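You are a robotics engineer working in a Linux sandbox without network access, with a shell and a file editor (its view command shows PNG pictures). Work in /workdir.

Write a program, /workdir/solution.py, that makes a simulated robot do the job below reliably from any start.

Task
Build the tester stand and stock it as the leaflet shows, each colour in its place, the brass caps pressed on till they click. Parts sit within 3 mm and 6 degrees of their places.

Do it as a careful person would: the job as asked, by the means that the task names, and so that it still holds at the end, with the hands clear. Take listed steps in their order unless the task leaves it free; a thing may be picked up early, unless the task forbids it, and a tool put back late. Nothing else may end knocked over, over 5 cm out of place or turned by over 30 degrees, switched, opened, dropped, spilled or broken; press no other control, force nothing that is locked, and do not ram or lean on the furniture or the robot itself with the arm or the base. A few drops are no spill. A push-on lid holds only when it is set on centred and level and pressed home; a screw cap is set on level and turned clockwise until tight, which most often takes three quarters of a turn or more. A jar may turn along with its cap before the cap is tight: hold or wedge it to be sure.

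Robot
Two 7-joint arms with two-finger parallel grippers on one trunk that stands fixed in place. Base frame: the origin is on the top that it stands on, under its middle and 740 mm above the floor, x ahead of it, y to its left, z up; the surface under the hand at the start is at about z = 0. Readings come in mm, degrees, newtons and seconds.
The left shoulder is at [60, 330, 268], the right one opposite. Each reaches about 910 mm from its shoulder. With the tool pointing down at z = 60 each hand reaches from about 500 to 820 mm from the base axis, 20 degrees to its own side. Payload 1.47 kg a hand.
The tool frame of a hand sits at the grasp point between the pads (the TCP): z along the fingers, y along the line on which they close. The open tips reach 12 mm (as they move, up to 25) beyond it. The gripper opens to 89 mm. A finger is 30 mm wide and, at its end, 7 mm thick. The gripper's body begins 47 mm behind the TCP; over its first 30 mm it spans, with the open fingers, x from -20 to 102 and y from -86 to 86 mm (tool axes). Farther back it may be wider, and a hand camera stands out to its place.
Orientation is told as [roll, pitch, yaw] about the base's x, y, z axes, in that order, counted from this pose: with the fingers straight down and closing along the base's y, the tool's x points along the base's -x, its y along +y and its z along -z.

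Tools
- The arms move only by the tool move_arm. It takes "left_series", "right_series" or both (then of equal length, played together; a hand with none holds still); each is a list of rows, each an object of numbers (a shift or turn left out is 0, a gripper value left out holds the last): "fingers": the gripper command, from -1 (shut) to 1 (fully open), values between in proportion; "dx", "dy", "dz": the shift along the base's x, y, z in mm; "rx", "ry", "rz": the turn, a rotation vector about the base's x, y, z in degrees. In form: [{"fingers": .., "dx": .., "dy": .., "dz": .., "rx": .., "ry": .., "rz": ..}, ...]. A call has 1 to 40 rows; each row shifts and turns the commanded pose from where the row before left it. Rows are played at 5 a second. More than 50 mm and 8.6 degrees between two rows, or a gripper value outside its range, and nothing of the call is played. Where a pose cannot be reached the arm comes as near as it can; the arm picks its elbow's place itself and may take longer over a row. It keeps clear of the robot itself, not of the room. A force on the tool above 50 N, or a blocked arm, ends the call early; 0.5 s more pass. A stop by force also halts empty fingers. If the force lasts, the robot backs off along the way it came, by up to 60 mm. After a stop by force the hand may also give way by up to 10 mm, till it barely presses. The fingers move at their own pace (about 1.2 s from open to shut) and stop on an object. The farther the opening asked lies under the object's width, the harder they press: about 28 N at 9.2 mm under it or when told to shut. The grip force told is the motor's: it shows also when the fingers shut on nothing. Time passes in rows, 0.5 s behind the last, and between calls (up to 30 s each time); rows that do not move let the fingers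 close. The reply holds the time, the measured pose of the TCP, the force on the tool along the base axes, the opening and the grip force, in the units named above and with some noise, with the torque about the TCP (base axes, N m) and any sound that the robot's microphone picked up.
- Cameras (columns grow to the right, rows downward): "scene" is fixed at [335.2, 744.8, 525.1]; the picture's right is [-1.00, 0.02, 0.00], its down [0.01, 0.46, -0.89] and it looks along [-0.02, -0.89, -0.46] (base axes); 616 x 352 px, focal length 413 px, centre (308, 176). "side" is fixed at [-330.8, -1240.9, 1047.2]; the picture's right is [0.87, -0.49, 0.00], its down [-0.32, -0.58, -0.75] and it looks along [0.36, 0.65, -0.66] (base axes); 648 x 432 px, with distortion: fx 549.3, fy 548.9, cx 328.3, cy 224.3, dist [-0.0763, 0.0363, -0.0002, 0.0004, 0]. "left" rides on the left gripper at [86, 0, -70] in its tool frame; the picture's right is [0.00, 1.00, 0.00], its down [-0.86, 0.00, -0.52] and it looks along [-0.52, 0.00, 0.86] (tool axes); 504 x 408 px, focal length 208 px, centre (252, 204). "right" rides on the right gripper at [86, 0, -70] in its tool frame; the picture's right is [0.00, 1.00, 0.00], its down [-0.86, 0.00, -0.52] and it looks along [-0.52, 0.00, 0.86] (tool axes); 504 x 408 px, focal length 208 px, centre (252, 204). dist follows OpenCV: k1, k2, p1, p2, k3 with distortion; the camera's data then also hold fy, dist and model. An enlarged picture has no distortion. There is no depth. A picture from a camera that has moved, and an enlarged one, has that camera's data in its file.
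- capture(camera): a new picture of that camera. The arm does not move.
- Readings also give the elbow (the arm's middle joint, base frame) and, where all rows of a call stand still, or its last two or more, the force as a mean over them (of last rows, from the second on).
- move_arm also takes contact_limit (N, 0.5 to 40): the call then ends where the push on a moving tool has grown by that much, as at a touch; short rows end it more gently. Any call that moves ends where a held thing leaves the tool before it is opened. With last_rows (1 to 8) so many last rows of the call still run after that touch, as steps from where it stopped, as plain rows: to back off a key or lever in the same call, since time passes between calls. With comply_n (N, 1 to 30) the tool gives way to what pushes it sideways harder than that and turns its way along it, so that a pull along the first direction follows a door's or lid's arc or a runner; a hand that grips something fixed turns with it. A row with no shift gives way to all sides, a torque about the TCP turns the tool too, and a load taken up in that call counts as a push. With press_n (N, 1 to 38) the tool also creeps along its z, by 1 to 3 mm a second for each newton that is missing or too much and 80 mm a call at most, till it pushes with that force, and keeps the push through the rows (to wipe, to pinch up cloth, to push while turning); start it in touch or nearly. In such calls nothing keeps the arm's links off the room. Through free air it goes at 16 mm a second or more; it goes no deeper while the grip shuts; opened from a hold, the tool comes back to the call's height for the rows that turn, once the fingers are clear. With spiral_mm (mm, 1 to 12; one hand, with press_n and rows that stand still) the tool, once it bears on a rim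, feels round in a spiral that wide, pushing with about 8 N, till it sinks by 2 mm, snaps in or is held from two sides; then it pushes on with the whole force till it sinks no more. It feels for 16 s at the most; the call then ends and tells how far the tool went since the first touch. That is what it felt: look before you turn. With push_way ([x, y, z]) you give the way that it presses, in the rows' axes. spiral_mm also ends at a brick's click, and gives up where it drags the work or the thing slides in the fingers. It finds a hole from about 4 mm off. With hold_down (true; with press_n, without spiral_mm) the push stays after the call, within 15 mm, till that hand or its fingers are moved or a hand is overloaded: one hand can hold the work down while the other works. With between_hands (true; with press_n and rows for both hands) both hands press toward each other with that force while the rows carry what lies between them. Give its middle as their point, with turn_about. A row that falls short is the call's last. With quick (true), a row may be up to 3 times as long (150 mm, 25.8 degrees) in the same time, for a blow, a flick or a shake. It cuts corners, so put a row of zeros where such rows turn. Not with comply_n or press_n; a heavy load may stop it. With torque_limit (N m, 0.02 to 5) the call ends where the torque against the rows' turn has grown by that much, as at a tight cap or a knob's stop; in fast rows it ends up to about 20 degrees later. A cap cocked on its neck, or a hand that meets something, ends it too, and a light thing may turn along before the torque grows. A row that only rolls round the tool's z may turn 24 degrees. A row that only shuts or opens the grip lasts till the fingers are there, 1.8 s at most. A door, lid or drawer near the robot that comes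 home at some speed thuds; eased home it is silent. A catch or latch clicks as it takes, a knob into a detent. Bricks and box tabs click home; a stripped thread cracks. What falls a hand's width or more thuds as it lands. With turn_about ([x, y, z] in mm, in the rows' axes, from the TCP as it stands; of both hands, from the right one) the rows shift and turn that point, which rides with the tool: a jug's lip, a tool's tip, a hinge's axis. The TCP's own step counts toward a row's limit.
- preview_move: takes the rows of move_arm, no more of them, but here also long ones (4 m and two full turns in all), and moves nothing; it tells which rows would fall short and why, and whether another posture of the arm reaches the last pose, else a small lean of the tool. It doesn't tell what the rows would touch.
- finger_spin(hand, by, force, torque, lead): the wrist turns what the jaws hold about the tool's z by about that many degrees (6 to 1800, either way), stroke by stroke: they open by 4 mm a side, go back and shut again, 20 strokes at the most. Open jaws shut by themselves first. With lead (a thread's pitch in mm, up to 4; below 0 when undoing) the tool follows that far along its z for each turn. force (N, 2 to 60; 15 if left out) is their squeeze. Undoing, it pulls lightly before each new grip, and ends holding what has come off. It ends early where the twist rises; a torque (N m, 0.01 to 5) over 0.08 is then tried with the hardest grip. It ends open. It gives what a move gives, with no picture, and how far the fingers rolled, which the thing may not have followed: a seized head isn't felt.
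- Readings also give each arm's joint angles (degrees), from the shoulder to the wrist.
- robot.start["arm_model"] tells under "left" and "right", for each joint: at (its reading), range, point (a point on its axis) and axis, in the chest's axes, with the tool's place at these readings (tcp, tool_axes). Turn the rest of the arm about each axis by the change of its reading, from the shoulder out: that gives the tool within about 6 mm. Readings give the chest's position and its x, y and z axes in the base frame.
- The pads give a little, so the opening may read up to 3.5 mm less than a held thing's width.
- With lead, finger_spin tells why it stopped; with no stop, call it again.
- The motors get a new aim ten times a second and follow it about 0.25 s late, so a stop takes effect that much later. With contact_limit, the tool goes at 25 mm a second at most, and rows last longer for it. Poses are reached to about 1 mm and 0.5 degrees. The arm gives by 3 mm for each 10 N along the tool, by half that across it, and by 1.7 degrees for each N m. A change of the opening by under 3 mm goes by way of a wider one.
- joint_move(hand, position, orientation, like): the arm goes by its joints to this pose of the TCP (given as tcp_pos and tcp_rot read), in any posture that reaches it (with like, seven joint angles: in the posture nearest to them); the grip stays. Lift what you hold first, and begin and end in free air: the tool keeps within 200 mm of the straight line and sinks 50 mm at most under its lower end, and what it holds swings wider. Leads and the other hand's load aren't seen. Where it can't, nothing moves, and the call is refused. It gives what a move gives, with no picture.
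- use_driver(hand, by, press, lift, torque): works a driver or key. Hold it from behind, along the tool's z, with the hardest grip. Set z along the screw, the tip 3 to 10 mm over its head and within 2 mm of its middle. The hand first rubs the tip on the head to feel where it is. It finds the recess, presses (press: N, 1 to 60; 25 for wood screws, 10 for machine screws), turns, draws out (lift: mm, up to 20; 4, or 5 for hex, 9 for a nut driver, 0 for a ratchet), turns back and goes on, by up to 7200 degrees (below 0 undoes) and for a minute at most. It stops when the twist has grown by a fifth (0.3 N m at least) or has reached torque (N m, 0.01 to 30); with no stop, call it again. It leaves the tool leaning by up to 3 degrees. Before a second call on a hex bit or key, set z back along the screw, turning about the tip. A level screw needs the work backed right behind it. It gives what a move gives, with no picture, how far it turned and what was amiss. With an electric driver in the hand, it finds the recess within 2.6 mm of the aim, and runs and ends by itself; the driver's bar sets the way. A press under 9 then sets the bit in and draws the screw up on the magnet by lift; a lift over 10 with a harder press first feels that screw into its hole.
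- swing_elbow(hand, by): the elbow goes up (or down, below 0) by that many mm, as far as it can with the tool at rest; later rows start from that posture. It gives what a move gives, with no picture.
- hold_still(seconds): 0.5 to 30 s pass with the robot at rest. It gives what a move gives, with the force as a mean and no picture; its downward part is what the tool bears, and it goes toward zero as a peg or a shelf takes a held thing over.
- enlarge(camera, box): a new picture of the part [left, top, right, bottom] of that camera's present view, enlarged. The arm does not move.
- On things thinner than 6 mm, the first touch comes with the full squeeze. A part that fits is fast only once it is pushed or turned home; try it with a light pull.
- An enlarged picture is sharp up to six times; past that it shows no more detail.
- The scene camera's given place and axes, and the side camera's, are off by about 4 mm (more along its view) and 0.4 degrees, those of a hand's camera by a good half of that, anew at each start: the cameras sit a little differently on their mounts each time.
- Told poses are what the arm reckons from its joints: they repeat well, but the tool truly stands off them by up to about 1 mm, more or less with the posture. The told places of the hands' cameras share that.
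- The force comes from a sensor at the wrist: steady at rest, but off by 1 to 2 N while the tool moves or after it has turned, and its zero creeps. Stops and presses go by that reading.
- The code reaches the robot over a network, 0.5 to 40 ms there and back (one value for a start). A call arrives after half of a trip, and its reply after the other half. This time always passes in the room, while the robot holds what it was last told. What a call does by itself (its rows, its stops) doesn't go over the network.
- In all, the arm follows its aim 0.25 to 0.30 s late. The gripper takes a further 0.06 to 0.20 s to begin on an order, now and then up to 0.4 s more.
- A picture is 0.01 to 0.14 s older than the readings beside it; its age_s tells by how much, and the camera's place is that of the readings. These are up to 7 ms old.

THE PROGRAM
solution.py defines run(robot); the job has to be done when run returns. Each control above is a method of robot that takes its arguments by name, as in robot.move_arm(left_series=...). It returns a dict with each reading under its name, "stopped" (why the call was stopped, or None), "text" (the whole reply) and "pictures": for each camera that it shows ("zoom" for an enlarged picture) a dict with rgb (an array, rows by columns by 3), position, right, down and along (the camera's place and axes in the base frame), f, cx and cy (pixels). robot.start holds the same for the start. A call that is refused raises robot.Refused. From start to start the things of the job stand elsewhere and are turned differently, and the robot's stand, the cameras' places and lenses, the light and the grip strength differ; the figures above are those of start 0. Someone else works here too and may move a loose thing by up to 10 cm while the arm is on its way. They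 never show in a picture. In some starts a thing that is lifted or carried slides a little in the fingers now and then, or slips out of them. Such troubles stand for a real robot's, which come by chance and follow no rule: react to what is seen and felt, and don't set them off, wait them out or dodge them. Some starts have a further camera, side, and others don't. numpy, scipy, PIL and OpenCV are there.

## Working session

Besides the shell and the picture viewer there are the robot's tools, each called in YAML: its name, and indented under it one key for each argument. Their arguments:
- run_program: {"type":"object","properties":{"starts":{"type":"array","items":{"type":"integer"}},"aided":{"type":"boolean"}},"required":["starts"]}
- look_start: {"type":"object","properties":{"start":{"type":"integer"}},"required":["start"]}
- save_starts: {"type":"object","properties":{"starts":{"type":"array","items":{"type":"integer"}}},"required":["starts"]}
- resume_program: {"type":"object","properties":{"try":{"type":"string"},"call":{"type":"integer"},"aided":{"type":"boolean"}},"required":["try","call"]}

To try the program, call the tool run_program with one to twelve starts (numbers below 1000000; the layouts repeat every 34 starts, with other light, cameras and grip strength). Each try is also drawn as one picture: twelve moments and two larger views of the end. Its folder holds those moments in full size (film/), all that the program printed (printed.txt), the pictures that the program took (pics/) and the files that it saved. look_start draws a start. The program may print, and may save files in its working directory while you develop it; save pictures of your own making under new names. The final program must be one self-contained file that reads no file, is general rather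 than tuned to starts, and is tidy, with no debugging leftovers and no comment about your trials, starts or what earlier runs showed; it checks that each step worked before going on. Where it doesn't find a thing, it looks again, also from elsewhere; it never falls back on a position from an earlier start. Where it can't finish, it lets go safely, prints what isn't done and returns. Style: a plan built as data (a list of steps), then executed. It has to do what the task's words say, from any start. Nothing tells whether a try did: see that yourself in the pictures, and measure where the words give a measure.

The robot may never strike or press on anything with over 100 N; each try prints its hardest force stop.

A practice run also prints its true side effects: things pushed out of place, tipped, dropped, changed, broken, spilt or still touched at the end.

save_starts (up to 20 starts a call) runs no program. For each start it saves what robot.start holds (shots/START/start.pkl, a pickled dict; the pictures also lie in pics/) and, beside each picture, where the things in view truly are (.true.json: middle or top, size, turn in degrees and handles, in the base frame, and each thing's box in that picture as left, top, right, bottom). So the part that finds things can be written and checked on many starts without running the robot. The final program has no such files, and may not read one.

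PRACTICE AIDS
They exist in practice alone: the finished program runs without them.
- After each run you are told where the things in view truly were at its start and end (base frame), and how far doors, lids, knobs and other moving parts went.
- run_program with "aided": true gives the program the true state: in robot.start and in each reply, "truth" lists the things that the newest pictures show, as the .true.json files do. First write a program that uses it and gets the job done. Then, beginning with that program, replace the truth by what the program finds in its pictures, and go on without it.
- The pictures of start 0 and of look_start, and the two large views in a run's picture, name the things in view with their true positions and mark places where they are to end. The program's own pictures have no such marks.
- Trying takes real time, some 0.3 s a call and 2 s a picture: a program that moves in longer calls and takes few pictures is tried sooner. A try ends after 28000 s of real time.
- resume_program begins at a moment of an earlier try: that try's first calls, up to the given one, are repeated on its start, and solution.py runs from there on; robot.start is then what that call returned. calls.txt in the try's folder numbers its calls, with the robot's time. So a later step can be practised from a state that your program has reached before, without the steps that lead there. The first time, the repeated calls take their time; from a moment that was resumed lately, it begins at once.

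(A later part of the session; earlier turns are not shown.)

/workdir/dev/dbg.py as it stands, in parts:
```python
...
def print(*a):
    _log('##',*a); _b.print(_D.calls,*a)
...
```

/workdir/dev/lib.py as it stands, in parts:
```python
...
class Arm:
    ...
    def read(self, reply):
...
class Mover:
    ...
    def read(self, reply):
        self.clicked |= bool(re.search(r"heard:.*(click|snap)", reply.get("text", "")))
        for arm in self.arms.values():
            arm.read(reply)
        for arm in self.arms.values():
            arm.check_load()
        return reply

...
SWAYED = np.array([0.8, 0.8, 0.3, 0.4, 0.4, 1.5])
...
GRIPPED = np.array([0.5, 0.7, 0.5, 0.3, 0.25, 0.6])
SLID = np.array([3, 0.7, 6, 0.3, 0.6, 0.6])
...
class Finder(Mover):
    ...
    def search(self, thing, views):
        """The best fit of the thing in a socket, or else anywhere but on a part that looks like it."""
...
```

View /workdir/m.png

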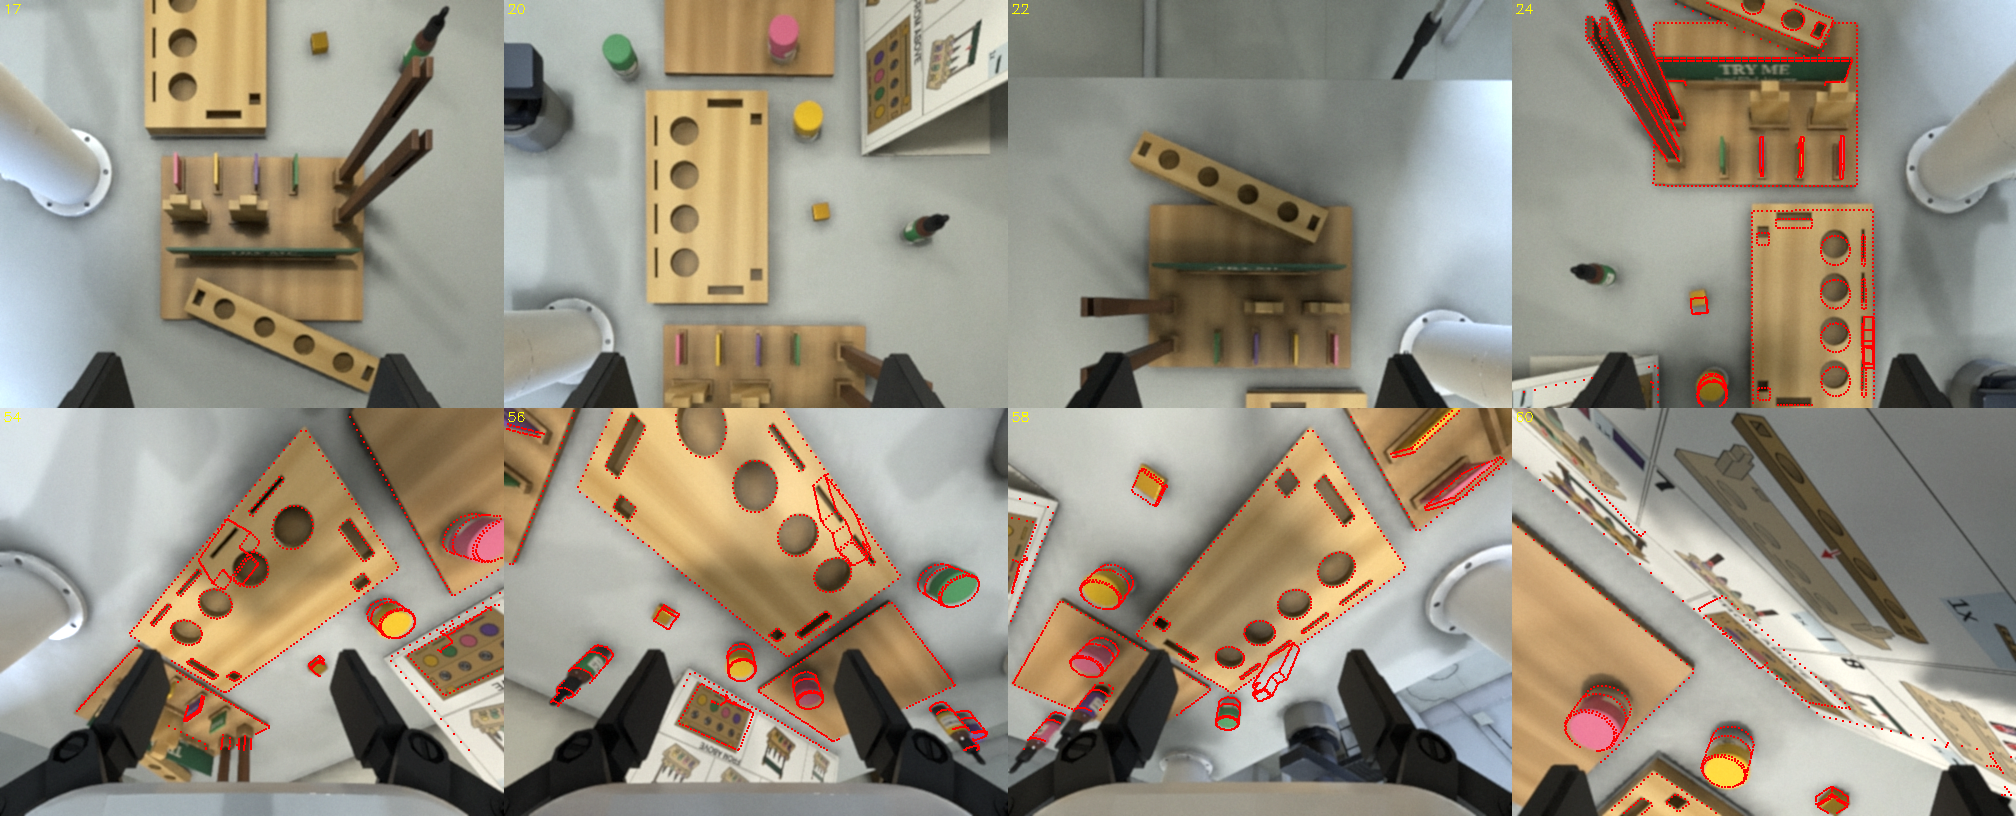

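```bash
cd /workdir && cat > dev/caps.py <<'E'
import sys,glob,re
import numpy as np
np.set_printoptions(suppress=True,precision=1)
def vec(s): return np.array(s.split(),float)
for p in sys.argv[1:]:
  for f in sorted(glob.glob(f'/workdir/runs/{p}*/log.txt')):
    L=open(f).read().split('\n'); pick=None; fits={}; pos=None
    for l in L:
        if 'PICK brass' in l: m=re.search(r'tilt (\d+) (\w+) \S+ (w\S+) lean (\S+)',l); pick='t%s %s lean %s'%(m[1],m[2][0],m[4]); fits={}; pos=None
        m=re.search(r'fit (brass cap|forked post) \[(.*?)\] (\d+)/(\d+) n(\d+) (GRIPPED|SLID|SWAYED) \[(.*)\]',l)
        if m and pick:
            fits[m[6]]='%s %s'%(m[3],vec(m[7])[[0,1,2] if m[6]!='SWAYED' else [0,1,3,4,5]])
            if m[6]=='SWAYED': pos=np.zeros(3); first=None
        m=re.search(r'play \w (\d+) .*moved \[(.*?)\](.*)',l)
        if m and pos is not None:
            pos=pos+vec(m[2])
            if first is None and int(m[1])>10: first=pos.copy()
        m=re.search(r'^ *(\d+).*SINK brass cap at (\S+) mm (\w+) proud (\S+) calls (\d+)',l)
        if m: print(f.split('/')[-2][9:],m[1],pick,m[3][0],'p',m[4],'c',m[5],'G',fits.get('GRIPPED'),'S',fits.get('SLID'),'post',fits.get('SWAYED'),'d',pos-first if first is not None else '')
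E
python dev/caps.py 024 | sed 's/  */ /g'
```

```text
0 480 t0 r lean 0 T p -0.1 c 3 G 80 [ 0. -0. 0.] S 81 [-0.1 -0. 0.2] post 72 [-0.1 -0.2 0.2 -0.1 0.1] d [ 0.1 0.4 -0.4]
0 512 t0 l lean -30 T p 0.3 c 11 G 67 [-0.1 0. -0. ] S 68 [-0.7 0. 0.8] post 68 [ 0.3 -0.3 0.2 0.1 0.4] d [ 0.4 0.5 -10.1]
1 514 t0 r lean 0 T p 0.1 c 17 G 81 [-0.2 -0. 0. ] S 81 [-0.6 -0. 0.4] post 65 [0.2 0.4 0. 0.2 1. ] d [ -0.4 0.6 -10.2]
1 537 t0 r lean 8 T p -0.0 c 3 G 75 [0.1 0. 0.1] S 75 [ 0.1 -0. 0.1] post 75 [ 0.1 0.2 -0.1 0.1 -0.1] d [ 0.4 0.2 -0.3]
10 622 t0 r lean 0 T p 0.1 c 3 G 79 [-0.3 0. -0.1] S 79 [-0.5 0. 0.1] post 73 [ 0.1 -0.2 0.1 0.1 -0.5] d [-0.1 0.6 -0.8]
10 687 t1 l lean 8 T p 0.9 c 3 G 66 [0.4 0. 0.6] S 69 [-0.3 -0. 1.6] post 67 [-0.2 -0.5 -0.1 -0. 0.3] d [ 0.7 -1.1 -0.4]
11 525 t0 r lean 0 T p -0.0 c 3 G 68 [-0.2 -0. -0.2] S 69 [-0.1 -0. -0.2] post 66 [ 0.1 -0.1 -0.1 0.1 0.4] d [ 1.9 1. -0.3]
11 554 t0 r lean -22 T p 0.3 c 11 G 65 [-0. -0. 0.1] S 66 [-0.4 0. 0.4] post 68 [ 0.2 -0.2 0. 0. 0.6] d [ 0.7 -0.7 -10.1]
12 503 t0 r lean 0 T p 0.5 c 9 G 69 [-0.4 -0. -0.3] S 69 [-0.6 -0. -0.2] post 64 [0.5 0.1 0.2 0.1 0.2] d [ 0.5 0.2 -9.9]
12 553 t0 l lean -37 F p 10.1 c 30 G 71 [-0. 0. 0.1] S 75 [-0.9 0. 1.2] post 70 [ 0.3 0.4 -0.2 0.1 0.3] d [ 1.1 -1.2 -0.3]
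12 580 t0 l lean -37 T p 0.4 c 17 G 70 [-0. 0. 0.] S 74 [-0.7 -0. 1. ] post 68 [ 0.4 0.2 -0.2 0.2 0.1] d [ 1.5 -0.5 -10.1]
3 643 t0 l lean 15 F p 10.1 c 30 G 74 [-0.1 -0. -0. ] S 76 [-0.5 0. 0.3] post 69 [-0.3 0.4 -0.2 -0.1 -0.1] d [-2.7 1.4 -0.2]
3 654 t0 l lean 15 T p 0.1 c 3 G 75 [-0.1 -0. 0. ] S 76 [-0.4 -0. 0.3] post 70 [-0.3 0.3 -0.1 0.1 -0.3] d [ 0.4 -0.3 0.2]
3 679 t0 r lean -15 T p 0.3 c 3 G 77 [0. 0. 0.1] S 78 [-0.5 0. 0.7] post 75 [ 0.3 0.3 -0.1 0.2 0.1] d [ 1.2 0.1 -0.1]
4 531 t0 l lean 0 T p -0.4 c 3 G 71 [-0.2 0. 0. ] S 71 [-0.8 -0. 0.7] post 65 [ 0.3 0.4 -0. -0. 0.5] d [ 0.4 -0.3 -1. ]
4 559 t0 l lean -37 T p 0.3 c 7 G 69 [ 0. -0. 0.2] S 72 [-1. 0. 1.5] post 73 [ 0.6 -0. -0.1 0.2 -0.1] d [ 0.4 0.4 -10.1]
6 527 t0 r lean 0 T p 0.6 c 3 G 62 [-0.1 0. 0. ] S 63 [-0.6 -0. 0.7] post 71 [-0.4 -0.1 0.1 -0.3 0.4] d [ 1.8 1.4 -0.1]
6 548 t0 r lean 8 T p 0.1 c 3 G 68 [-0.1 -0. 0. ] S 69 [-0.3 -0. 0.3] post 72 [ 0.3 -0.1 0. 0.1 0.1] d [ 0.8 0.5 -0.1]
7 517 t0 r lean 0 F p 12.1 c 30 G 73 [ 0.5 -0. 0.9] S 80 [-1.3 -0. 3. ] post 72 [-0.4 0.2 0.1 -0.3 0. ] d [ 1.3 -1. 0. ]
7 548 t0 r lean 0 T p 1.7 c 23 G 76 [-0.2 0. 0.2] S 80 [-1.5 -0. 1.6] post 76 [-0.5 0.4 0.1 -0.4 -0.1] d [ 1.3 1. -10. ]
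7 649 t2 l lean 0 F p 10.4 c 30 G 76 [-0. -0. -0.1] S 77 [ 0.5 0.1 -0.7] post 72 [ 0.3 0.4 -0.1 0.3 0.8] d [-1.8 0.1 0.1]
7 688 t2 l lean 0 F p 14.7 c 30 G 70 [-0. -0. 0.1] S 71 [-0.5 -0. 0.6] post 68 [ 0.6 0.4 -0.1 0.5 1.1] d [-1.6 0.9 -0.2]
7 748 t9 r lean 15 F p -6.2 c 3 G 55 [-0.5 0. -0.5] S 56 [ 0.3 0. -1.6] post 66 [ 0.3 -0.2 0.1 0.7 -0.1] d [ 1.1 0.2 -5.9]
7 793 t9 r lean 15 F p 3.3 c 34 G 66 [-0.1 -0. -0.1] S 67 [-0.1 -0. -0.1] post 71 [ 0.4 -0.1 0.2 0.8 -0.1] d [ 2.5 3.5 -1.4]
7 807 t9 r lean 15 F p -0.5 c 5 G 67 [0.7 0. 0.7] S 70 [-0.4 -0. 2.2] post 69 [ 0.4 -0.3 0.3 0.9 -0.4] d [ 2. 1.4 -1.1]
7 875 t0 r lean 0 F p 14.5 c 30 G 61 [ 0. -0. -0.] S 62 [-5.1 -0. 4.2] post 74 [ 1. 0. -0. 0.9 -0.2] d [-1.6 0. 0.1]
7 914 t0 r lean 0 F p 14.4 c 30 G 69 [-0. 0. -0.] S 69 [-0. -0.1 0.1] post 79 [ 1. -0.3 0. 0.9 -0.4] d [-1.6 0.3 -0.1]
7 953 t0 r lean 0 F p 10.3 c 30 G 79 [0. 0. 0.] S 79 [-0. 0. 0.1] post 73 [ 0.8 -0.3 0. 0.6 -0.5] d [-2.3 -0.4 -0. ]
7 994 t0 r lean 0 F p 10.3 c 30 G 77 [-0. 0. -0.] S 74 [-0.6 -1.7 0.6] post 77 [ 1. -0.4 0. 0.8 -0.6] d [-1.7 -0.7 -0.3]
8 647 t0 l lean -8 T p 0.5 c 11 G 64 [-0.2 -0. -0. ] S 67 [-0.9 -0. 0.7] post 66 [0.2 0.5 0.1 0. 0.6] d [ 1.6 0.6 -10. ]
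8 697 t0 l lean 30 F p 6.2 c 31 G 64 [-0.1 0. 0.2] S 63 [-2.7 -0. 3.2] post 0 [ 0. -0. 0. -0. -0.] d [-2.4 0.5 0.2]
8 738 t0 l lean 30 F p 7.1 c 30 G 69 [ 0.1 0. -0.1] S 77 [ 1.3 0. -1.4] post 0 [-0. 0. -0. 0. 0.] d [-2. 1.8 0.3]
8 749 t0 l lean 30 T p -0.1 c 3 G 70 [ 0.1 0. -0.1] S 77 [ 1.1 0. -1.3] post 0 [ 0. -0. -0. 0. 0.] d [ 1.2 -0.1 -0.2]
9 583 t0 l lean 0 T p 0.3 c 3 G 68 [-0.3 -0. -0.2] S 69 [-0.6 0. 0. ] post 70 [-0.2 -0.1 0. -0.2 0.3] d [ 1.3 -1.5 -0.1]
9 619 t32 l lean -8 T p 0.5 c 17 G 77 [-0.3 0. -0.4] S 74 [ 0.6 -0. -1.3] post 72 [0.2 0.1 0. 0.1 0.8] d [ 0.1 -0.4 -10.2]
```

```bash
cd /workdir && ls && wc -l src/*.py && cat build.sh && cat src/h_building.py
```

```text
__pycache__
build.sh
dev
m.png
m_scene.png
mont.py
pics
runs
shots
solution.py
src
start0
   178 src/a_geom.py
   165 src/b_arm.py
   255 src/c_parts.py
   325 src/d_vision.py
   276 src/e_motion.py
   278 src/f_finding.py
   195 src/g_grasping.py
   406 src/h_building.py
    12 src/z_main.py
  2090 total
#!/bin/bash
# concatenates the sources; further files given as arguments are appended
cd /workdir
cat src/[a-z]_*.py "$@" > solution.py
cat src/[a-z]_*.py > dev/lib.py
python3 -m py_compile solution.py
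# ---------------------------------------------------------------- the plan


class Step:
    """One part goes `depth` deep into its seat on the base.

    It rests on the parts of the steps in `bearers`; those of the steps in `lids` shut its way in.
    """

    def __init__(self, kind, colour, seat, depth, bearers=(), click=False):
        self.kind, self.colour, self.seat, self.depth = kind, colour, seat, depth
        self.bearers, self.click, self.lids = bearers, click, ()
        self.socket = self.thing = None
        self.clicked, self.tries, self.setbacks = False, 0, 0

    def __str__(self):
        return f"{Thing(self.kind, self.colour)} at {self.seat[0, 3]:+.0f} mm"


def leaflet_steps(colours):
    """The leaflet's steps in their order, for these colours of the columns."""
    columns = list(zip(colours, COLUMNS))
    cheeks = [Step(CHEEK, None, shift(x, 26, 10) @ turn(z=90), 16) for x in (-132, 132)]
    shelf = Step(SHELF, None, shift(0, 26, 70), 20, cheeks)
    bottles = [Step(BOTTLE, colour, shift(x, 26, 75), 15, [shelf]) for colour, x in columns]
    jars = [Step(JAR, colour, shift(x, -32, 10), 16) for colour, x in columns]
    plates = [Step(PLATE, colour, shift(x, -72, 10), 16) for colour, x in columns]
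    posts = [Step(POST, None, shift(x, 70, 10), 16) for x in (-110, 110)]
    sign = Step(SIGN, None, shift(0, 70, 166), 66, posts)
    caps = sign.lids = [Step(CAP, None, shift(z=212) @ post.seat, 10, [post], click=True) for post in posts]
    return [*cheeks, shelf, *bottles, *jars, *plates, *posts, sign, *caps]


# ---------------------------------------------------------------- keeping track of the table


class Surveyor(Planner):
    """Knows the things of the job and where their seats are."""

    def __init__(self, robot):
        super().__init__(robot)
        self.base, self.leaflet, self.rack, self.board = (Thing(kind) for kind in (BASE, LEAFLET, RACK, BOARD))
        layout = leaflet_steps(COLOURS)
        self.seats = [Socket(step.kind, self.base, step.seat) for step in layout]
        self.sockets = [Socket(kind, self.rack, T) for kind, T, _ in RACK_PLACES] + self.seats
        self.parts = sorted((Thing(step.kind, step.colour) for step in layout),
                            key=lambda part: all(part.kind is not kind for kind, *_ in RACK_PLACES))
        self.things = [self.base, self.leaflet, self.rack, self.board, *self.parts]
        self.locked, self.movable = [], self.parts

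    def missing(self):
        return [thing for thing in self.things if thing.pose is None]

    def find(self, things, views):
        """Searches the views for those of the things that have no pose."""
        for thing in things:
            if thing.pose is None and thing not in self.locked:
                fit = self.search(thing, views)
                if fit and convincing(fit) and fit.count > len(thing.kind.edges) / 8:
                    self.settle(thing, fit.pose)
                    self.track(thing, views)

    def refresh(self, views):
        """Searches the views for what is lost, and for what is not at its place any more."""
        if views:
            self.find(self.things, views)
            gone = []
            for thing in self.resting(*self.locked):
                if (thing.pose is not None and refuted(self.still_fit(thing, self.sights(thing, views)))
                        and not self.track(thing, views)):
                    self.settle(thing, None)
                    gone.append(thing)
            self.find(gone, views)

    def examine(self, thing):
        """Looks at a part closely from all round, to be sure how it lies."""
        views = self.look_round(thing.middle(), max(90, thing.kind.radius + 30))
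        if views:
            fits = [self.near_fit(thing, views), self.search(thing, views)]
            fit = likeliest([fit for fit in fits if fit], 0)
            flipped = self.fit(thing, self.sights(thing, views), fit.pose @ thing.kind.flip, LOOSE / 3)
            fit = max(fit, flipped, key=merit)
            self.settle(thing, fit.pose if plausible(fit) else None)
            self.refresh(views)
        thing.doubtful = thing.pose is None

    def survey(self):
        """Finds everything on the table, and gives the steps that the leaflet shows."""
        flat, views, colours = [self.base, self.rack, self.board], [], None
        self.keep_out = [UNSEEN] + fences(-520, 520)
        for again in range(3):
            views += self.sweep(UNSEEN_TOP + 30, bool(again))
            for arm in self.arms.values():
                arm.cast = colour_cast([arm.wide["rgb"]] + [view.rgb for view in views if view.arm is arm])
            for count in (1, 4):
                self.find(self.things[:count], views)
                self.calibrate(flat, views)
            self.find(self.parts, views)
            colours = self.leaflet.pose is not None and self.read_leaflet(self.leaflet, views)
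            if colours and not self.missing():
                break
        if not colours or self.base.pose is None:
            raise Setback("the base is not found" if colours else "the leaflet cannot be read")
        sides = [thing.middle()[1] for thing in self.resting()]
        self.keep_out = fences(min(sides) - 120, max(sides) + 120)
        for arm in reversed(self.arms.values()):
            views += self.circle(arm, min(
                (thing for thing in flat if thing.pose is not None),
                key=lambda t: abs(np.linalg.norm(t.middle() - SHOULDER[arm.hand]) - 450) - 130 * (t is self.base)).middle())
        self.calibrate(flat, views)
        for thing in self.resting():
            thing.doubtful = not thing.upright()
        steps = leaflet_steps(colours)
        for step, socket in zip(steps, self.seats):
            step.socket = socket
        return steps

    def seat(self, step):
        """Where the part has to end, given how the base and the bearers really stand."""
        T = step.socket.pose()
        if len(step.bearers) == 1:
            bearer, = step.bearers
            drawn = bearer.socket.pose()
            return matched(bearer.kind, bearer.thing.pose, drawn) @ inverse(drawn) @ T
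        if step.bearers:
            first, second = (apply(b.thing.pose, UP * b.kind.corners[:, 2].max()) for b in step.bearers)
            return pose([*(first + second)[:2] / 2, T[2, 3]]) @ turn(z=heading(second - first))
        return T

    def suited(self, step):
        return [thing for thing in self.parts if (thing.kind, thing.colour) == (step.kind, step.colour)]

    def undone(self, steps):
        """Notes which part sits in each seat, and gives the steps that are still to do."""
        for step in steps:
            step.thing = next((thing for thing in self.suited(step) if thing.socket is step.socket), None)
            step.clicked &= step.thing is not None
        done = [step for step in steps if step.thing and step.click == step.clicked]
        self.locked = [fast.thing for step in done for fast in ([step] if step.click else step.bearers)]
        self.movable = [thing for thing in self.parts if thing not in [step.thing for step in done]]
        return [step for step in steps if step not in done]


# ---------------------------------------------------------------- building

WIGGLES = (1.0, 1.7, 2.5, 3.3)
PECKS = sorted(lattice(span(1.8, 0.9), span(0.7, 0.7), [0]), key=lambda spot: np.linalg.norm(spot * [1, 1.5, 0]))[1:]
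TRIES = 10


class Builder(Surveyor):
    """Carries out the steps."""

    def pick(self, choice, wary):
        """Takes a thing; looks at it on the way down, and if wary also at its neighbours."""
        thing, arm, grasp = choice.thing, choice.arm, choice.grasp
        self.park(self.other(arm))
        self.hover(arm, choice.pick.part @ inverse(grasp.hold), choice.pick.joints)
        wide = [self.look(arm)] if wary else []
        for other in self.resting(thing) if wary else ():
            near = not other.socket and min(solid_distance(solid, thing.middle()) for solid in other.solids()) < 160
            if near and refuted(self.still_fit(other, self.sights(other, wide))) and not self.track(other, wide):
                raise Setback(f"the {other} is not where it was")
        views = []
        for height in (22, 0):
            views.append(self.look(arm, thing.corners()))
            if not self.follow(thing, views):
                self.settle(thing, None)
                raise Setback(f"the {thing} is not where it was")
            part = matched(thing.kind, thing.pose, choice.pick.part)
            if misfit(thing.kind, part, choice.pick.part) > 12:
                raise Setback(f"the {thing} has moved")
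            tool = part @ inverse(grasp.hold)
            self.glide(arm, shift(z=height) @ tool, 30 if height else 3,
                       width=grasp.opening, contact_limit=8 if height else 5)
            if arm.tool[2, 3] > tool[2, 3] + height + 3:
                thing.doubtful = True
                raise Setback(f"something is in the way of the {thing}")
        self.jaws(arm, 0)
        if not -3.8 < arm.width - grasp.width < 2 or arm.width < 1.5:
            thing.doubtful = True
            raise Setback(f"the jaws missed the {thing}")
        offset = twist_between(arm.tool, arm.tool @ grasp.hold, part)
        arm.load, arm.gripped, thing.socket = thing, arm.width, None
        arm.hold = twisted(np.eye(4), offset * [1, 0, 1, 0, 1, 0])[0] @ grasp.hold
        self.rise(arm)

    def glance(self, arm, step):
        """A wide and a close view of the load and its seat."""
        near = np.vstack([arm.load.corners(), apply(self.seat(step), step.kind.corners)])
        return [self.look(arm), self.look(arm, near)]

    def take_aim(self, arm, step, views):
        """Sees where the seat is; gives the tool's goal."""
        if not self.track(self.base, views[-2:]):
            raise Setback("the base is not where it was")
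        for bearer in (under.thing for under in step.bearers):
            fit = self.fit(bearer, self.sights(bearer, views), bearer.pose, SWAYED, bearer.pose)
            if fit.edges > 0.4:
                bearer.pose = fit.pose
            elif fit.edges < 0.3 and refuted(fit):
                raise Setback(f"the {bearer} is not where it was")
        return matched(step.kind, self.seat(step), arm.load.pose) @ inverse(arm.hold)

    def line_up(self, arm, step, slid):
        """Brings the load, which may have slid, to just above its seat; tells whether the way was free."""
        views = self.glance(arm, step)
        if slid and not self.track_load(arm, views):
            raise Setback(f"the {arm.load} is not seen in the fingers")
        if not self.glide(arm, shift(z=step.depth + 5) @ self.take_aim(arm, step, views), contact_limit=5):
            return False
        tool = self.take_aim(arm, step, views + self.glance(arm, step))
        for _ in range(3):
            if misfit(step.kind, shift(z=arm.tool[2, 3] - tool[2, 3]) @ tool @ arm.hold, arm.load.pose) < 0.6:
                break
            self.glide(arm, shift(z=step.depth + 4) @ tool @ inverse(arm.tool) @ arm.aim, contact_limit=5)
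        return True

    def lower(self, arm, distance):
        """Lets the tool down slowly, till it has gone that far or touches something."""
        rows = int(np.ceil(distance))
        for first in range(0, rows, 40):
            if self.climb(arm, [-distance / rows] * min(rows - first, 40), contact_limit=3)["stopped"]:
                return

    def sink(self, arm, step):
        """Lowers the load into its seat and tells whether it is home.

        Where it catches it is wiggled; over bearers, which would sway along, it is set on anew.
        """
        def proud():
            return arm.load.pose[2, 3] - self.seat(step)[2, 3]

        first = arm.aim
        self.lower(arm, proud() + 1)
        remedies, before = list(PECKS if step.bearers else WIGGLES), step.depth - 2
        while proud() > 2.5 and (remedies or proud() < before - 2) and not (step.click and self.clicked):
            sinking, before = proud() < before - 2, proud()
            if sinking:
                self.push(arm, 6, int(3 + min(proud(), 30) / 3))
            elif step.bearers:
                spot = apply(first, remedies.pop(0)) - arm.aim[:3, 3]
                self.play(arm, np.c_[[2.5 * UP, spot * [1, 1, 0]], np.zeros((2, 3))])
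                self.lower(arm, proud() + 1)
            else:
                self.wiggle(arm, remedies.pop(0))
        for force in (8, 13, 18) if step.click else (8,):
            if -3 < proud() < step.depth - 4 and (force == 8 or not self.clicked):
                self.push(arm, force, 4)
        self.ease(arm)
        return self.clicked if step.click else abs(proud()) < 2.5

    def release(self, arm):
        arm.load = None
        self.jaws(arm, arm.width + RELEASE_GAP + 1)
        self.rise(arm)

    def put(self, arm, step, reach):
        """Carries the load to the step's seat, puts it in and lets go."""
        thing, taken, self.clicked = arm.load, arm.hold, False
        self.hover(arm, reach.part @ inverse(arm.hold), reach.joints)
        for slid in (True, True, False, True):
            if not slid:
                arm.hold, thing.pose = taken, arm.tool @ taken
            if self.line_up(arm, step, slid) and self.sink(arm, step) or step.click and self.clicked:
                thing.pose, thing.socket, step.clicked = step.socket.pose(), step.socket, step.click
                return self.release(arm)
            self.track_load(arm, [self.look(arm), self.look(arm, thing.corners())])
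            tool = matched(step.kind, self.seat(step), thing.pose) @ inverse(arm.hold)
            if arm.tool[2, 3] < tool[2, 3] + step.depth - 3:
                self.glide(arm, pose([*arm.tool[:2, 3], tool[2, 3] + step.depth + 3], tool[:3, :3]), 3, contact_limit=8)
            self.rise(arm)
        raise Setback(f"the {thing} does not go in")

    def confirm(self, arm, thing, step):
        """Checks by sight that the part stays in its seat, and right down in it."""
        views = [self.look(arm), self.look(arm, thing.corners())]
        self.track(self.base, views)
        if step.clicked:
            return
        sights = self.sights(thing, views)
        fit = likeliest([self.still_fit(thing, sights), self.fit(thing, sights, shift(z=8) @ thing.pose, PROUD)], 0.15)
        if plausible(fit):
            self.settle(thing, fit.pose)
        elif not self.track(thing, views):
            self.settle(thing, None)
        if thing.socket is not step.socket:
            thing.doubtful = True
            raise Setback(f"the {thing} is not seen in its seat")

    def set_down(self, arm, reach):
        """Carries the load to a clear spot, lowers it till it rests there and lets go."""
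        thing = arm.load
        self.hover(arm, reach.part @ inverse(arm.hold), reach.joints)
        self.track_load(arm, [self.look(arm), self.look(arm, thing.corners())])
        tool = matched(thing.kind, reach.part, thing.pose) @ inverse(arm.hold)
        if self.glide(arm, shift(z=8) @ tool, contact_limit=4):
            self.lower(arm, 10)
        self.release(arm)
        if not self.track(thing, [self.look(arm), self.look(arm, thing.corners())]):
            self.settle(thing, None)
            raise Setback(f"the {thing} does not stay where it was put")

    def carry_out(self, step):
        """Puts a part into the step's seat, or makes a move that has to come before that."""
        loose = [thing for thing in self.suited(step) if thing in self.movable and thing.pose is not None]
        for thing in loose:
            if thing.doubtful:
                self.examine(thing)
        loose = [thing for thing in loose if thing.pose is not None]
        if not step.click and any(thing.socket is step.socket for thing in loose):
            return
        if not loose or self.base.pose is None:
            raise Setback("the part or the base is not found")
        if any(lid.clicked for lid in step.lids):
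            raise Setback("the way into the seat is shut")
        seat, self.whim = self.seat(step), max(step.setbacks - 1, 0)
        choices = [self.choose(thing, [thing.pose], [seat], grasps(thing.kind.grips)) for thing in loose]
        direct = min(filter(None, choices), key=lambda choice: choice.cost, default=None)
        movable = [thing for thing in self.movable if thing.pose is not None]
        moves = itertools.chain([direct], (self.detour(thing, seat) for thing in loose),
                                (self.clearing(thing, seat, movable) for thing in loose))
        choice = next(filter(None, moves), None)
        if not choice:
            for thing in loose:
                thing.doubtful = True
            raise Setback("there is no way to take the part")
        self.pick(choice, wary=not step.setbacks)
        if direct:
            self.put(choice.arm, step, choice.place)
            self.confirm(choice.arm, choice.thing, step)
        else:
            self.set_down(choice.arm, choice.place)

    def unload(self, arm):
        """Puts the load down at a clear spot, if the arm reaches one."""
        thing, grasp = arm.load, Grasp(0, arm.gripped, arm.gripped + RELEASE_GAP, arm.hold)
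        self.rise(arm)
        for rest, spot in itertools.product(thing.kind.rests, self.clear_spots(thing)):
            goals = [T for goal in self.poses_at(thing, spot, rest) for T in alike(thing.kind, goal)]
            reach = self.reach(arm, thing, grasp, self.approaches(thing, grasp, goals, grasp.opening), 10)
            if reach:
                return self.set_down(arm, reach)

    def let_go(self, arm):
        """Frees the hand and lifts it; a load is first put down, at worst right where it is."""
        if arm.load:
            with contextlib.suppress(Setback):
                self.unload(arm)
        if arm.load:
            arm.load.doubtful = True
            self.glide(arm, shift(z=-arm.load.corners()[:, 2].min() - 3) @ arm.aim, contact_limit=4)
        if arm.load or arm.squeeze > 2:
            self.release(arm)
        self.rise(arm)

    def recover(self, thorough):
        """Frees the hands and finds out how things stand after a setback."""
        for arm in self.arms.values():
            if arm.load or np.abs(arm.joints - PARKED).max() > 12:
                self.let_go(arm)
                self.jaws(arm, OPEN)
                self.refresh([self.look(arm)])
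        for thing in self.missing():
            if thing.pose is None and thing.lost_at is not None:
                place, thing.lost_at = thing.lost_at * [1, 1, 0], None
                self.refresh(self.look_round(place))
                thorough |= thing.pose is None
        if thorough:
            self.refresh(self.sweep(CRUISE, True))

    def build(self, steps):
        """Does the steps in their order, till a last look all round shows that they hold."""
        upset = reviewed = thorough = False
        for _ in range(4 * len(steps)):
            step = None
            try:
                if upset:
                    upset = False
                    self.recover(thorough)
                undone = self.undone(steps)
                due = [step for step in undone if step.kind is undone[0].kind and step.tries < TRIES]
                if due:
                    step, reviewed = min(due, key=lambda step: step.setbacks // 3), False
                    step.tries += 1
                    self.carry_out(step)
                elif undone or reviewed:
                    return
                else:
                    reviewed = True
                    self.refresh(self.look_round(self.base.middle(), 170))
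            except Setback as trouble:
                print(f"{step or 'looking round'}: {trouble}")
                upset = True
                if step:
                    step.setbacks += 1
                    thorough = step.setbacks % 3 == 0 or any(t.pose is None for t in (self.base, *self.suited(step)))

    def withdraw(self):
        """Leaves both hands empty and clear of the work."""
        for arm in self.arms.values():
            for action in (self.let_go, self.park):
                with contextlib.suppress(Setback):
                    action(arm)
```

```bash
cd /workdir && cat src/f_finding.py
```

```text
# ---------------------------------------------------------------- finding

# How far a pose is expected to be off (shift, then turn), for each way that a thing is kept.
FLAT = np.array([6, 6, 1, 0.2, 0.2, 4.0])
LOOSE = np.array([6, 6, 3, 4, 4, 6.0])
STANDING = np.array([6, 6, 0.5, 0.15, 0.15, 6])
STILL = np.array([0.7, 0.7, 0.5, 0.2, 0.2, 2])
FIRM = np.array([1, 1, 0.7, 0.2, 0.2, 0.3])
SWAYED = np.array([0.8, 0.8, 0.3, 0.4, 0.4, 1.5])
PROUD = np.array([1, 1, 7, 0.5, 0.5, 2])
GRIPPED = np.array([0.5, 0.7, 0.5, 0.3, 0.25, 0.6])
SLID = np.array([3, 0.7, 6, 0.3, 0.6, 0.6])
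SLIPPED = np.array([4, 0.7, 5, 0.7, 6, 1.5])
FLOORS = (0, 0, 9, 9, 26)
STAND_LEVELS = (10, 18, 26, 26, 38, 50, 70, 90)


def merit(fit):
    """How good a fit is. A part's plain underside fits too easily, and counts for less."""
    return fit.edges * ramp(fit.paint, -0.1, 0.3) + 0.4 * fit.paint - 0.08 * (fit.pose[2, 2] < -0.6)


def convincing(fit):
    return fit.edges > 0.27 and fit.paint > 0.15 and merit(fit) > 0.45


def plausible(fit):
    """Whether a fit will do for a thing that is expected there; glare may bleach its colour."""
    if not fit.kind.grips:
        return fit.edges > 0.36
    return convincing(fit) or fit.edges > 0.55 and fit.paint > 0.04


def refuted(fit):
    """Whether the views show the fit's place well, and nothing like the thing there."""
    return fit.count > 40 and not plausible(fit) and fit.edges < (0.3 if fit.kind.grips and fit.paint > 0.1 else 0.55)


def likeliest(fits, margin=0.04, score=merit):
    """The first of the fits, unless a later and odder one is clearly better."""
    return fits[np.argmax([score(fit) - k * margin - bool(k) * 3 / (fit.count + 5) for k, fit in enumerate(fits)])]


def stood(kind, T):
    """The pose in which the thing would stand upright on the floor nearest to its foot."""
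    floor = min(FLOORS, key=lambda z: abs(z - T[2, 3])) if kind.grips else 0
    return pose([*apply(T, kind.middle)[:2], floor]) @ turn(z=heading(T[:3, 0])) @ pose(-kind.middle * [1, 1, 0])


def misfit(kind, T, wanted):
    """How far the worst corner of the part is from where it is wanted."""
    return np.linalg.norm(apply(T, kind.corners) - apply(matched(kind, wanted, T), kind.corners), axis=1).max()


def station(x, y, z, yaw):
    """The tool's pose when its camera looks straight down from this point."""
    return shift(x, y, z) @ turn(z=yaw) @ turn(y=CAMERA_TILT) @ DOWN @ shift(*-MOUNT[:3, 3])


class Finder(Mover):
    """Keeps the poses of the things up to date with the hand cameras."""

    def __init__(self, robot):
        super().__init__(robot)
        self.sockets = []
        for arm in self.arms.values():
            arm.wide = robot.capture(camera=arm.hand)["pictures"][arm.hand]

    def look(self, arm, points=None, box=None):
        """A picture from the arm's camera, enlarged to a box or round some points."""
        if points is not None:
            box = self.box_round(arm, points)
        reply = self.robot.enlarge(camera=arm.hand, box=box) if box else self.robot.capture(camera=arm.hand)
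        balls = np.vstack([arm.limbs(), self.other(arm).balls()])
        blinds = placed(arm.tool, hand_solids(arm.width)) + MAST + [block([1.8 * r] * 3, at) for *at, r in balls]
        return View(reply["pictures"]["zoom" if box else arm.hand], arm, blinds)

    def box_round(self, arm, points):
        wide = View(arm.wide, arm, [])
        pixels = np.clip(wide.pixels(apply(inverse(wide.camera()), points)), 0, wide.size)
        low, high = pixels.min(0) - 12, pixels.max(0) + 12
        size = wide.size * np.clip(((high - low) / wide.size).max(), 0.2, 1)
        corner = np.clip((low + high - size) / 2, 0, wide.size - size)
        return np.r_[corner, corner + size].round().astype(int).tolist()

    def sights(self, thing, views, masks=()):
        solids = self.solids(thing)
        return [Sight(view, solids + ([] if thing is view.arm.load else view.load), masks) for view in views]

    def hovering(self, thing, poses):
        """How far each pose is from resting on something: afloat, and sunk into it."""
        kind = thing.kind
        probes = carried(poses, np.vstack([np.c_[kind.corners, np.zeros(len(kind.corners))],
                                           np.r_[kind.middle, 0.9 * kind.solids[0].half.min()]]))
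        cores = [solid for other in self.resting(thing) for solid in placed(other.pose, other.kind.core)]
        return np.array([room(probes, self.solids(thing) + [TABLE], 12.0), -room(probes, cores + [TABLE], 0.0)])

    def candidates(self, thing, sights, rest, floors):
        """Fits of the thing anywhere in sight, lying about as `rest` says on one of the floors."""
        kind = thing.kind
        large = kind.radius > 100
        poses = guesses(thing, sights, rest, floors, 12000 if large else 6000, self.random)
        poses = poses[self.hovering(thing, poses).max(0) < (9.5 if large else 4)] if len(poses) else poses
        sigma = np.array([50, 50, 2, 30, 30, 30.0]) if kind.grips else FLAT * [8, 8, 1, 1, 1, 8]
        for T in narrow(thing, poses, sights, 7 if large else 4, sigma, None, self.random)[:3] if len(poses) else ():
            fit, = refine([Prior(thing, T, sights, T, central(kind, T[None])[0], sigma)])
            afloat, sunk = self.hovering(thing, fit.pose[None])[:, 0]
            if sunk < 9:
                yield fit._replace(edges=fit.edges - 0.02 * max(afloat - 3, sunk - 3, 0))

    def free_sockets(self, thing):
        taken = [other.socket for other in self.things if other is not thing]
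        return [socket for socket in self.sockets
                if socket.kind is thing.kind and socket not in taken and socket.holder.pose is not None]

    def socket_near(self, thing, T, distance, degrees):
        """The socket in which the thing would have about this pose, or None."""
        for socket in self.free_sockets(thing):
            seat = matched(thing.kind, socket.pose(), T)
            apart = np.linalg.norm(apply(T, thing.kind.middle) - apply(seat, thing.kind.middle))
            if apart < distance and gap(T, seat)[1] < degrees:
                return socket
        return None

    def search(self, thing, views):
        """The best fit of the thing in a socket, or else anywhere but on a part that looks like it."""
        kind, sights = thing.kind, self.sights(thing, views)
        fits = [self.fit(thing, sights, socket.pose(), LOOSE / 3) for socket in self.free_sockets(thing)]
        sights = self.sights(thing, views, [solid for other in self.resting(thing) for solid in other.solids()
                                            if other.kind.grips and other.hue() == thing.hue()])
        rests = [rest for other in kind.rests[1:] or kind.rests for rest in (kind.rests[0], other)]
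        lays = [(rest, FLOORS if kind.grips else FLOORS[:1]) for rest in (rests * 3)[:6]]
        lays += [(rest, STAND_LEVELS) for rest in rests if kind.grips]
        for rest, floors in lays:
            if any(fit.edges > 0.45 and merit(fit) > 0.75
                   and min(angle(fit.pose[2, :3], r[2, :3]) for r in kind.rests) < 8 for fit in fits):
                break
            fits += self.candidates(thing, sights, rest, floors)
        return max(fits, key=merit, default=None)

    def fit(self, thing, sights, expected, sigma, frame=None):
        """The best fit of the thing near the expected pose; `sigma` goes by the axes of `frame`."""
        frame = central(thing.kind, expected[None])[0] if frame is None else frame
        starts = [expected]
        if sigma[:3].max() > 1.5:
            cloud = moved(expected, frame, self.random.normal(size=(600, 6)) * sigma * 0.8)
            starts += [*narrow(thing, cloud, sights, 2.0, sigma, frame[:3, :3], self.random, 8)[:2]]
        fits = [refine([Prior(thing, T, sights, expected, frame, sigma)])[0] for T in starts]
        return max(fits, key=lambda f: merit(f) - 0.004 * np.sum((twist_between(frame, expected, f.pose) / sigma) ** 2))

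    def still_fit(self, thing, sights):
        """The fit of a thing that has not moved, or that sits in the socket at its place."""
        socket = thing.socket or self.socket_near(thing, thing.pose, 14, 15)
        if not socket:
            return self.fit(thing, sights, thing.pose, STILL)
        seat = matched(thing.kind, socket.pose(), thing.pose)
        fit = self.fit(thing, sights, seat, STILL)
        return fit if fit.edges > 0.5 and misfit(thing.kind, fit.pose, seat) < 2.5 else fit._replace(pose=seat)

    def near_fit(self, thing, views):
        """The best fit of a thing near its last pose; the plainest account of it comes first."""
        kind, sights = thing.kind, self.sights(thing, views)
        if not kind.grips:
            return likeliest([self.fit(thing, sights, stood(kind, thing.pose), sigma) for sigma in (FIRM, FLAT)], 0.05)
        still = self.still_fit(thing, sights)
        if thing.socket and (still.count < 40 or still.edges > 0.55 and plausible(still)):
            return still
        loose = self.fit(thing, sights, thing.pose, LOOSE)
        if not thing.upright():
            return likeliest([still, loose], 0)
        standing = self.fit(thing, sights, stood(kind, loose.pose), STANDING)
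        if self.socket_near(thing, still.pose, 3, 6):
            return likeliest([still, likeliest([standing, loose])], 0.1)
        return likeliest([standing, still, loose])

    def settle(self, thing, T):
        """Notes a thing's pose, or that it is lost if T is None; what it holds goes along."""
        if T is None:
            thing.lose()
        else:
            thing.pose, thing.socket, thing.lost_at = T, self.socket_near(thing, T, 3, 6), None
        for rider in self.things:
            if rider.socket and rider.socket.holder is thing:
                rider.pose = rider.socket.pose()

    def track(self, thing, views):
        """Updates the pose of a thing that should be in the views; tells whether it is there."""
        fit = self.near_fit(thing, views)
        if plausible(fit):
            self.settle(thing, fit.pose)
        return plausible(fit) or bool(thing.socket) and not refuted(fit)

    def follow(self, thing, views):
        """Tracks a thing in the newest view, and in all of them if it has not moved meanwhile."""
        before = thing.middle()
        if not self.track(thing, views[-1:]):
            return False
        return len(views) == 1 or np.linalg.norm(thing.middle() - before) > 6 or self.track(thing, views)

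    def track_load(self, arm, views):
        """Updates how the load sits in the fingers; tells whether it may be taken to sit so."""
        thing, sights = arm.load, self.sights(arm.load, views)
        pads = arm.tool @ shift(z=12)
        fits = [self.fit(thing, sights, thing.pose, sigma, pads) for sigma in (GRIPPED, SLID, SLIPPED)]
        if not any(plausible(fit) and fit.edges > 0.5 for fit in fits):
            fits.append(self.fit(thing, sights, thing.pose, SLIPPED * [2, 1, 2, 1, 3, 1], pads))
        fit = likeliest(fits, 0.03, lambda fit: fit.edges + 0.15 * fit.paint)
        if plausible(fit):
            thing.pose, arm.hold = fit.pose, inverse(arm.tool) @ fit.pose
        return not refuted(fit)

    def go_and_look(self, arm, tool, floor=CRUISE, **where):
        """A view from this pose of the tool, or None if the arm cannot go there."""
        joints = postures(arm.hand, tool)
        joints = joints[self.leeway(arm, joints, floor).min(1) > 0] if len(joints) else joints
        if not len(joints):
            return None
        try:
            self.travel(arm, joints[np.argmin(strain(arm.hand, joints) + np.abs(joints - arm.joints).max(1) / 200)], floor)
        except Setback:
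            return None
        return self.look(arm, **where)

    def sweep(self, floor, varied):
        """Views of the whole table from above, by both arms; if varied, from new places."""
        views = []
        for arm in self.arms.values():
            self.park(self.other(arm), floor)
            width, height = arm.wide["rgb"].shape[1::-1]
            box = [width // 6, 0, width - width // 6, height * 2 // 3]
            for y, yaw in ((520, 90), (270, 90), (400, -90), (130, -90)):
                x, y, z, yaw = [330, y, 470, yaw] + varied * self.random.uniform(-1, 1, 4) * [110, 110, 30, 60]
                side = SIDE[arm.hand]
                views.append(self.go_and_look(arm, station(x, y * side, z, yaw * side), floor, box=box))
        return [view for view in views if view]

    def circle(self, arm, middle, zoom=None):
        """Close views of a place from all round, enlarged to show `zoom` mm about it."""
        self.park(self.other(arm))
        views = []
        points = zoom and middle + zoom * lattice((-1, 1), (-1, 1), (0, 0.5))
        for yaw in (-135, -45, 45, 135):
            tools = [pose(middle) @ turn(z=yaw) @ shift(back, 0, height) @ DOWN
                     for back in (-40, 40) for height in (170, 230, 290)]
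            views += itertools.islice(filter(None, (self.go_and_look(arm, T, points=points) for T in tools)), 1)
        return views

    def look_round(self, middle, zoom=None):
        """Close views of a place, by the arm that gets round it more easily or else by both."""
        views = []
        for arm in sorted(self.arms.values(), key=lambda arm: abs(np.linalg.norm(middle - SHOULDER[arm.hand]) - 450)):
            if len(views) < 3:
                views += self.circle(arm, middle, zoom)
        return views

    def calibrate(self, things, views):
        """Finds how the cameras sit on their mounts from several views of flat things."""
        things = [thing for thing in things if thing.pose is not None]
        for _ in range(2 if things else 0):
            level = [stood(thing.kind, thing.pose) for thing in things]
            priors = [Prior(t, T, self.sights(t, views), T, T, FLAT * [1, 1, 0.3, 0.3, 0.3, 1]) for t, T in zip(things, level)]
            for thing, fit in zip(things, refine(priors, list(self.arms.values()))):
                self.settle(thing, fit.pose)

    def read_leaflet(self, leaflet, views):
        """The colours of the four columns, from left to right, or None if they are not clear."""
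        sights = self.sights(leaflet, views)
        votes = np.zeros((len(DISCS), len(COLOURS)))
        for k, disc in enumerate(DISCS):
            spots = [(disc + PAGE[:3, :3] @ (x, y, 0), PAGE[:3, 2]) for x, y in lattice(span(4, 2), span(4, 2))]
            for j, colour in enumerate(COLOURS):
                total, count = sum(s.paint_votes(np.array(spots), colour, leaflet.pose[None]) for s in sights)
                votes[k, j] = total[0] / (count[0] + 1)
        orders = sorted(itertools.permutations(range(len(COLOURS))), key=lambda o: -votes[range(len(o)), o].sum())
        lead = np.diff([votes[range(len(o)), o].sum() for o in orders[1::-1]])[0]
        return [COLOURS[j] for j in orders[0]] if lead > 0.3 else None
```

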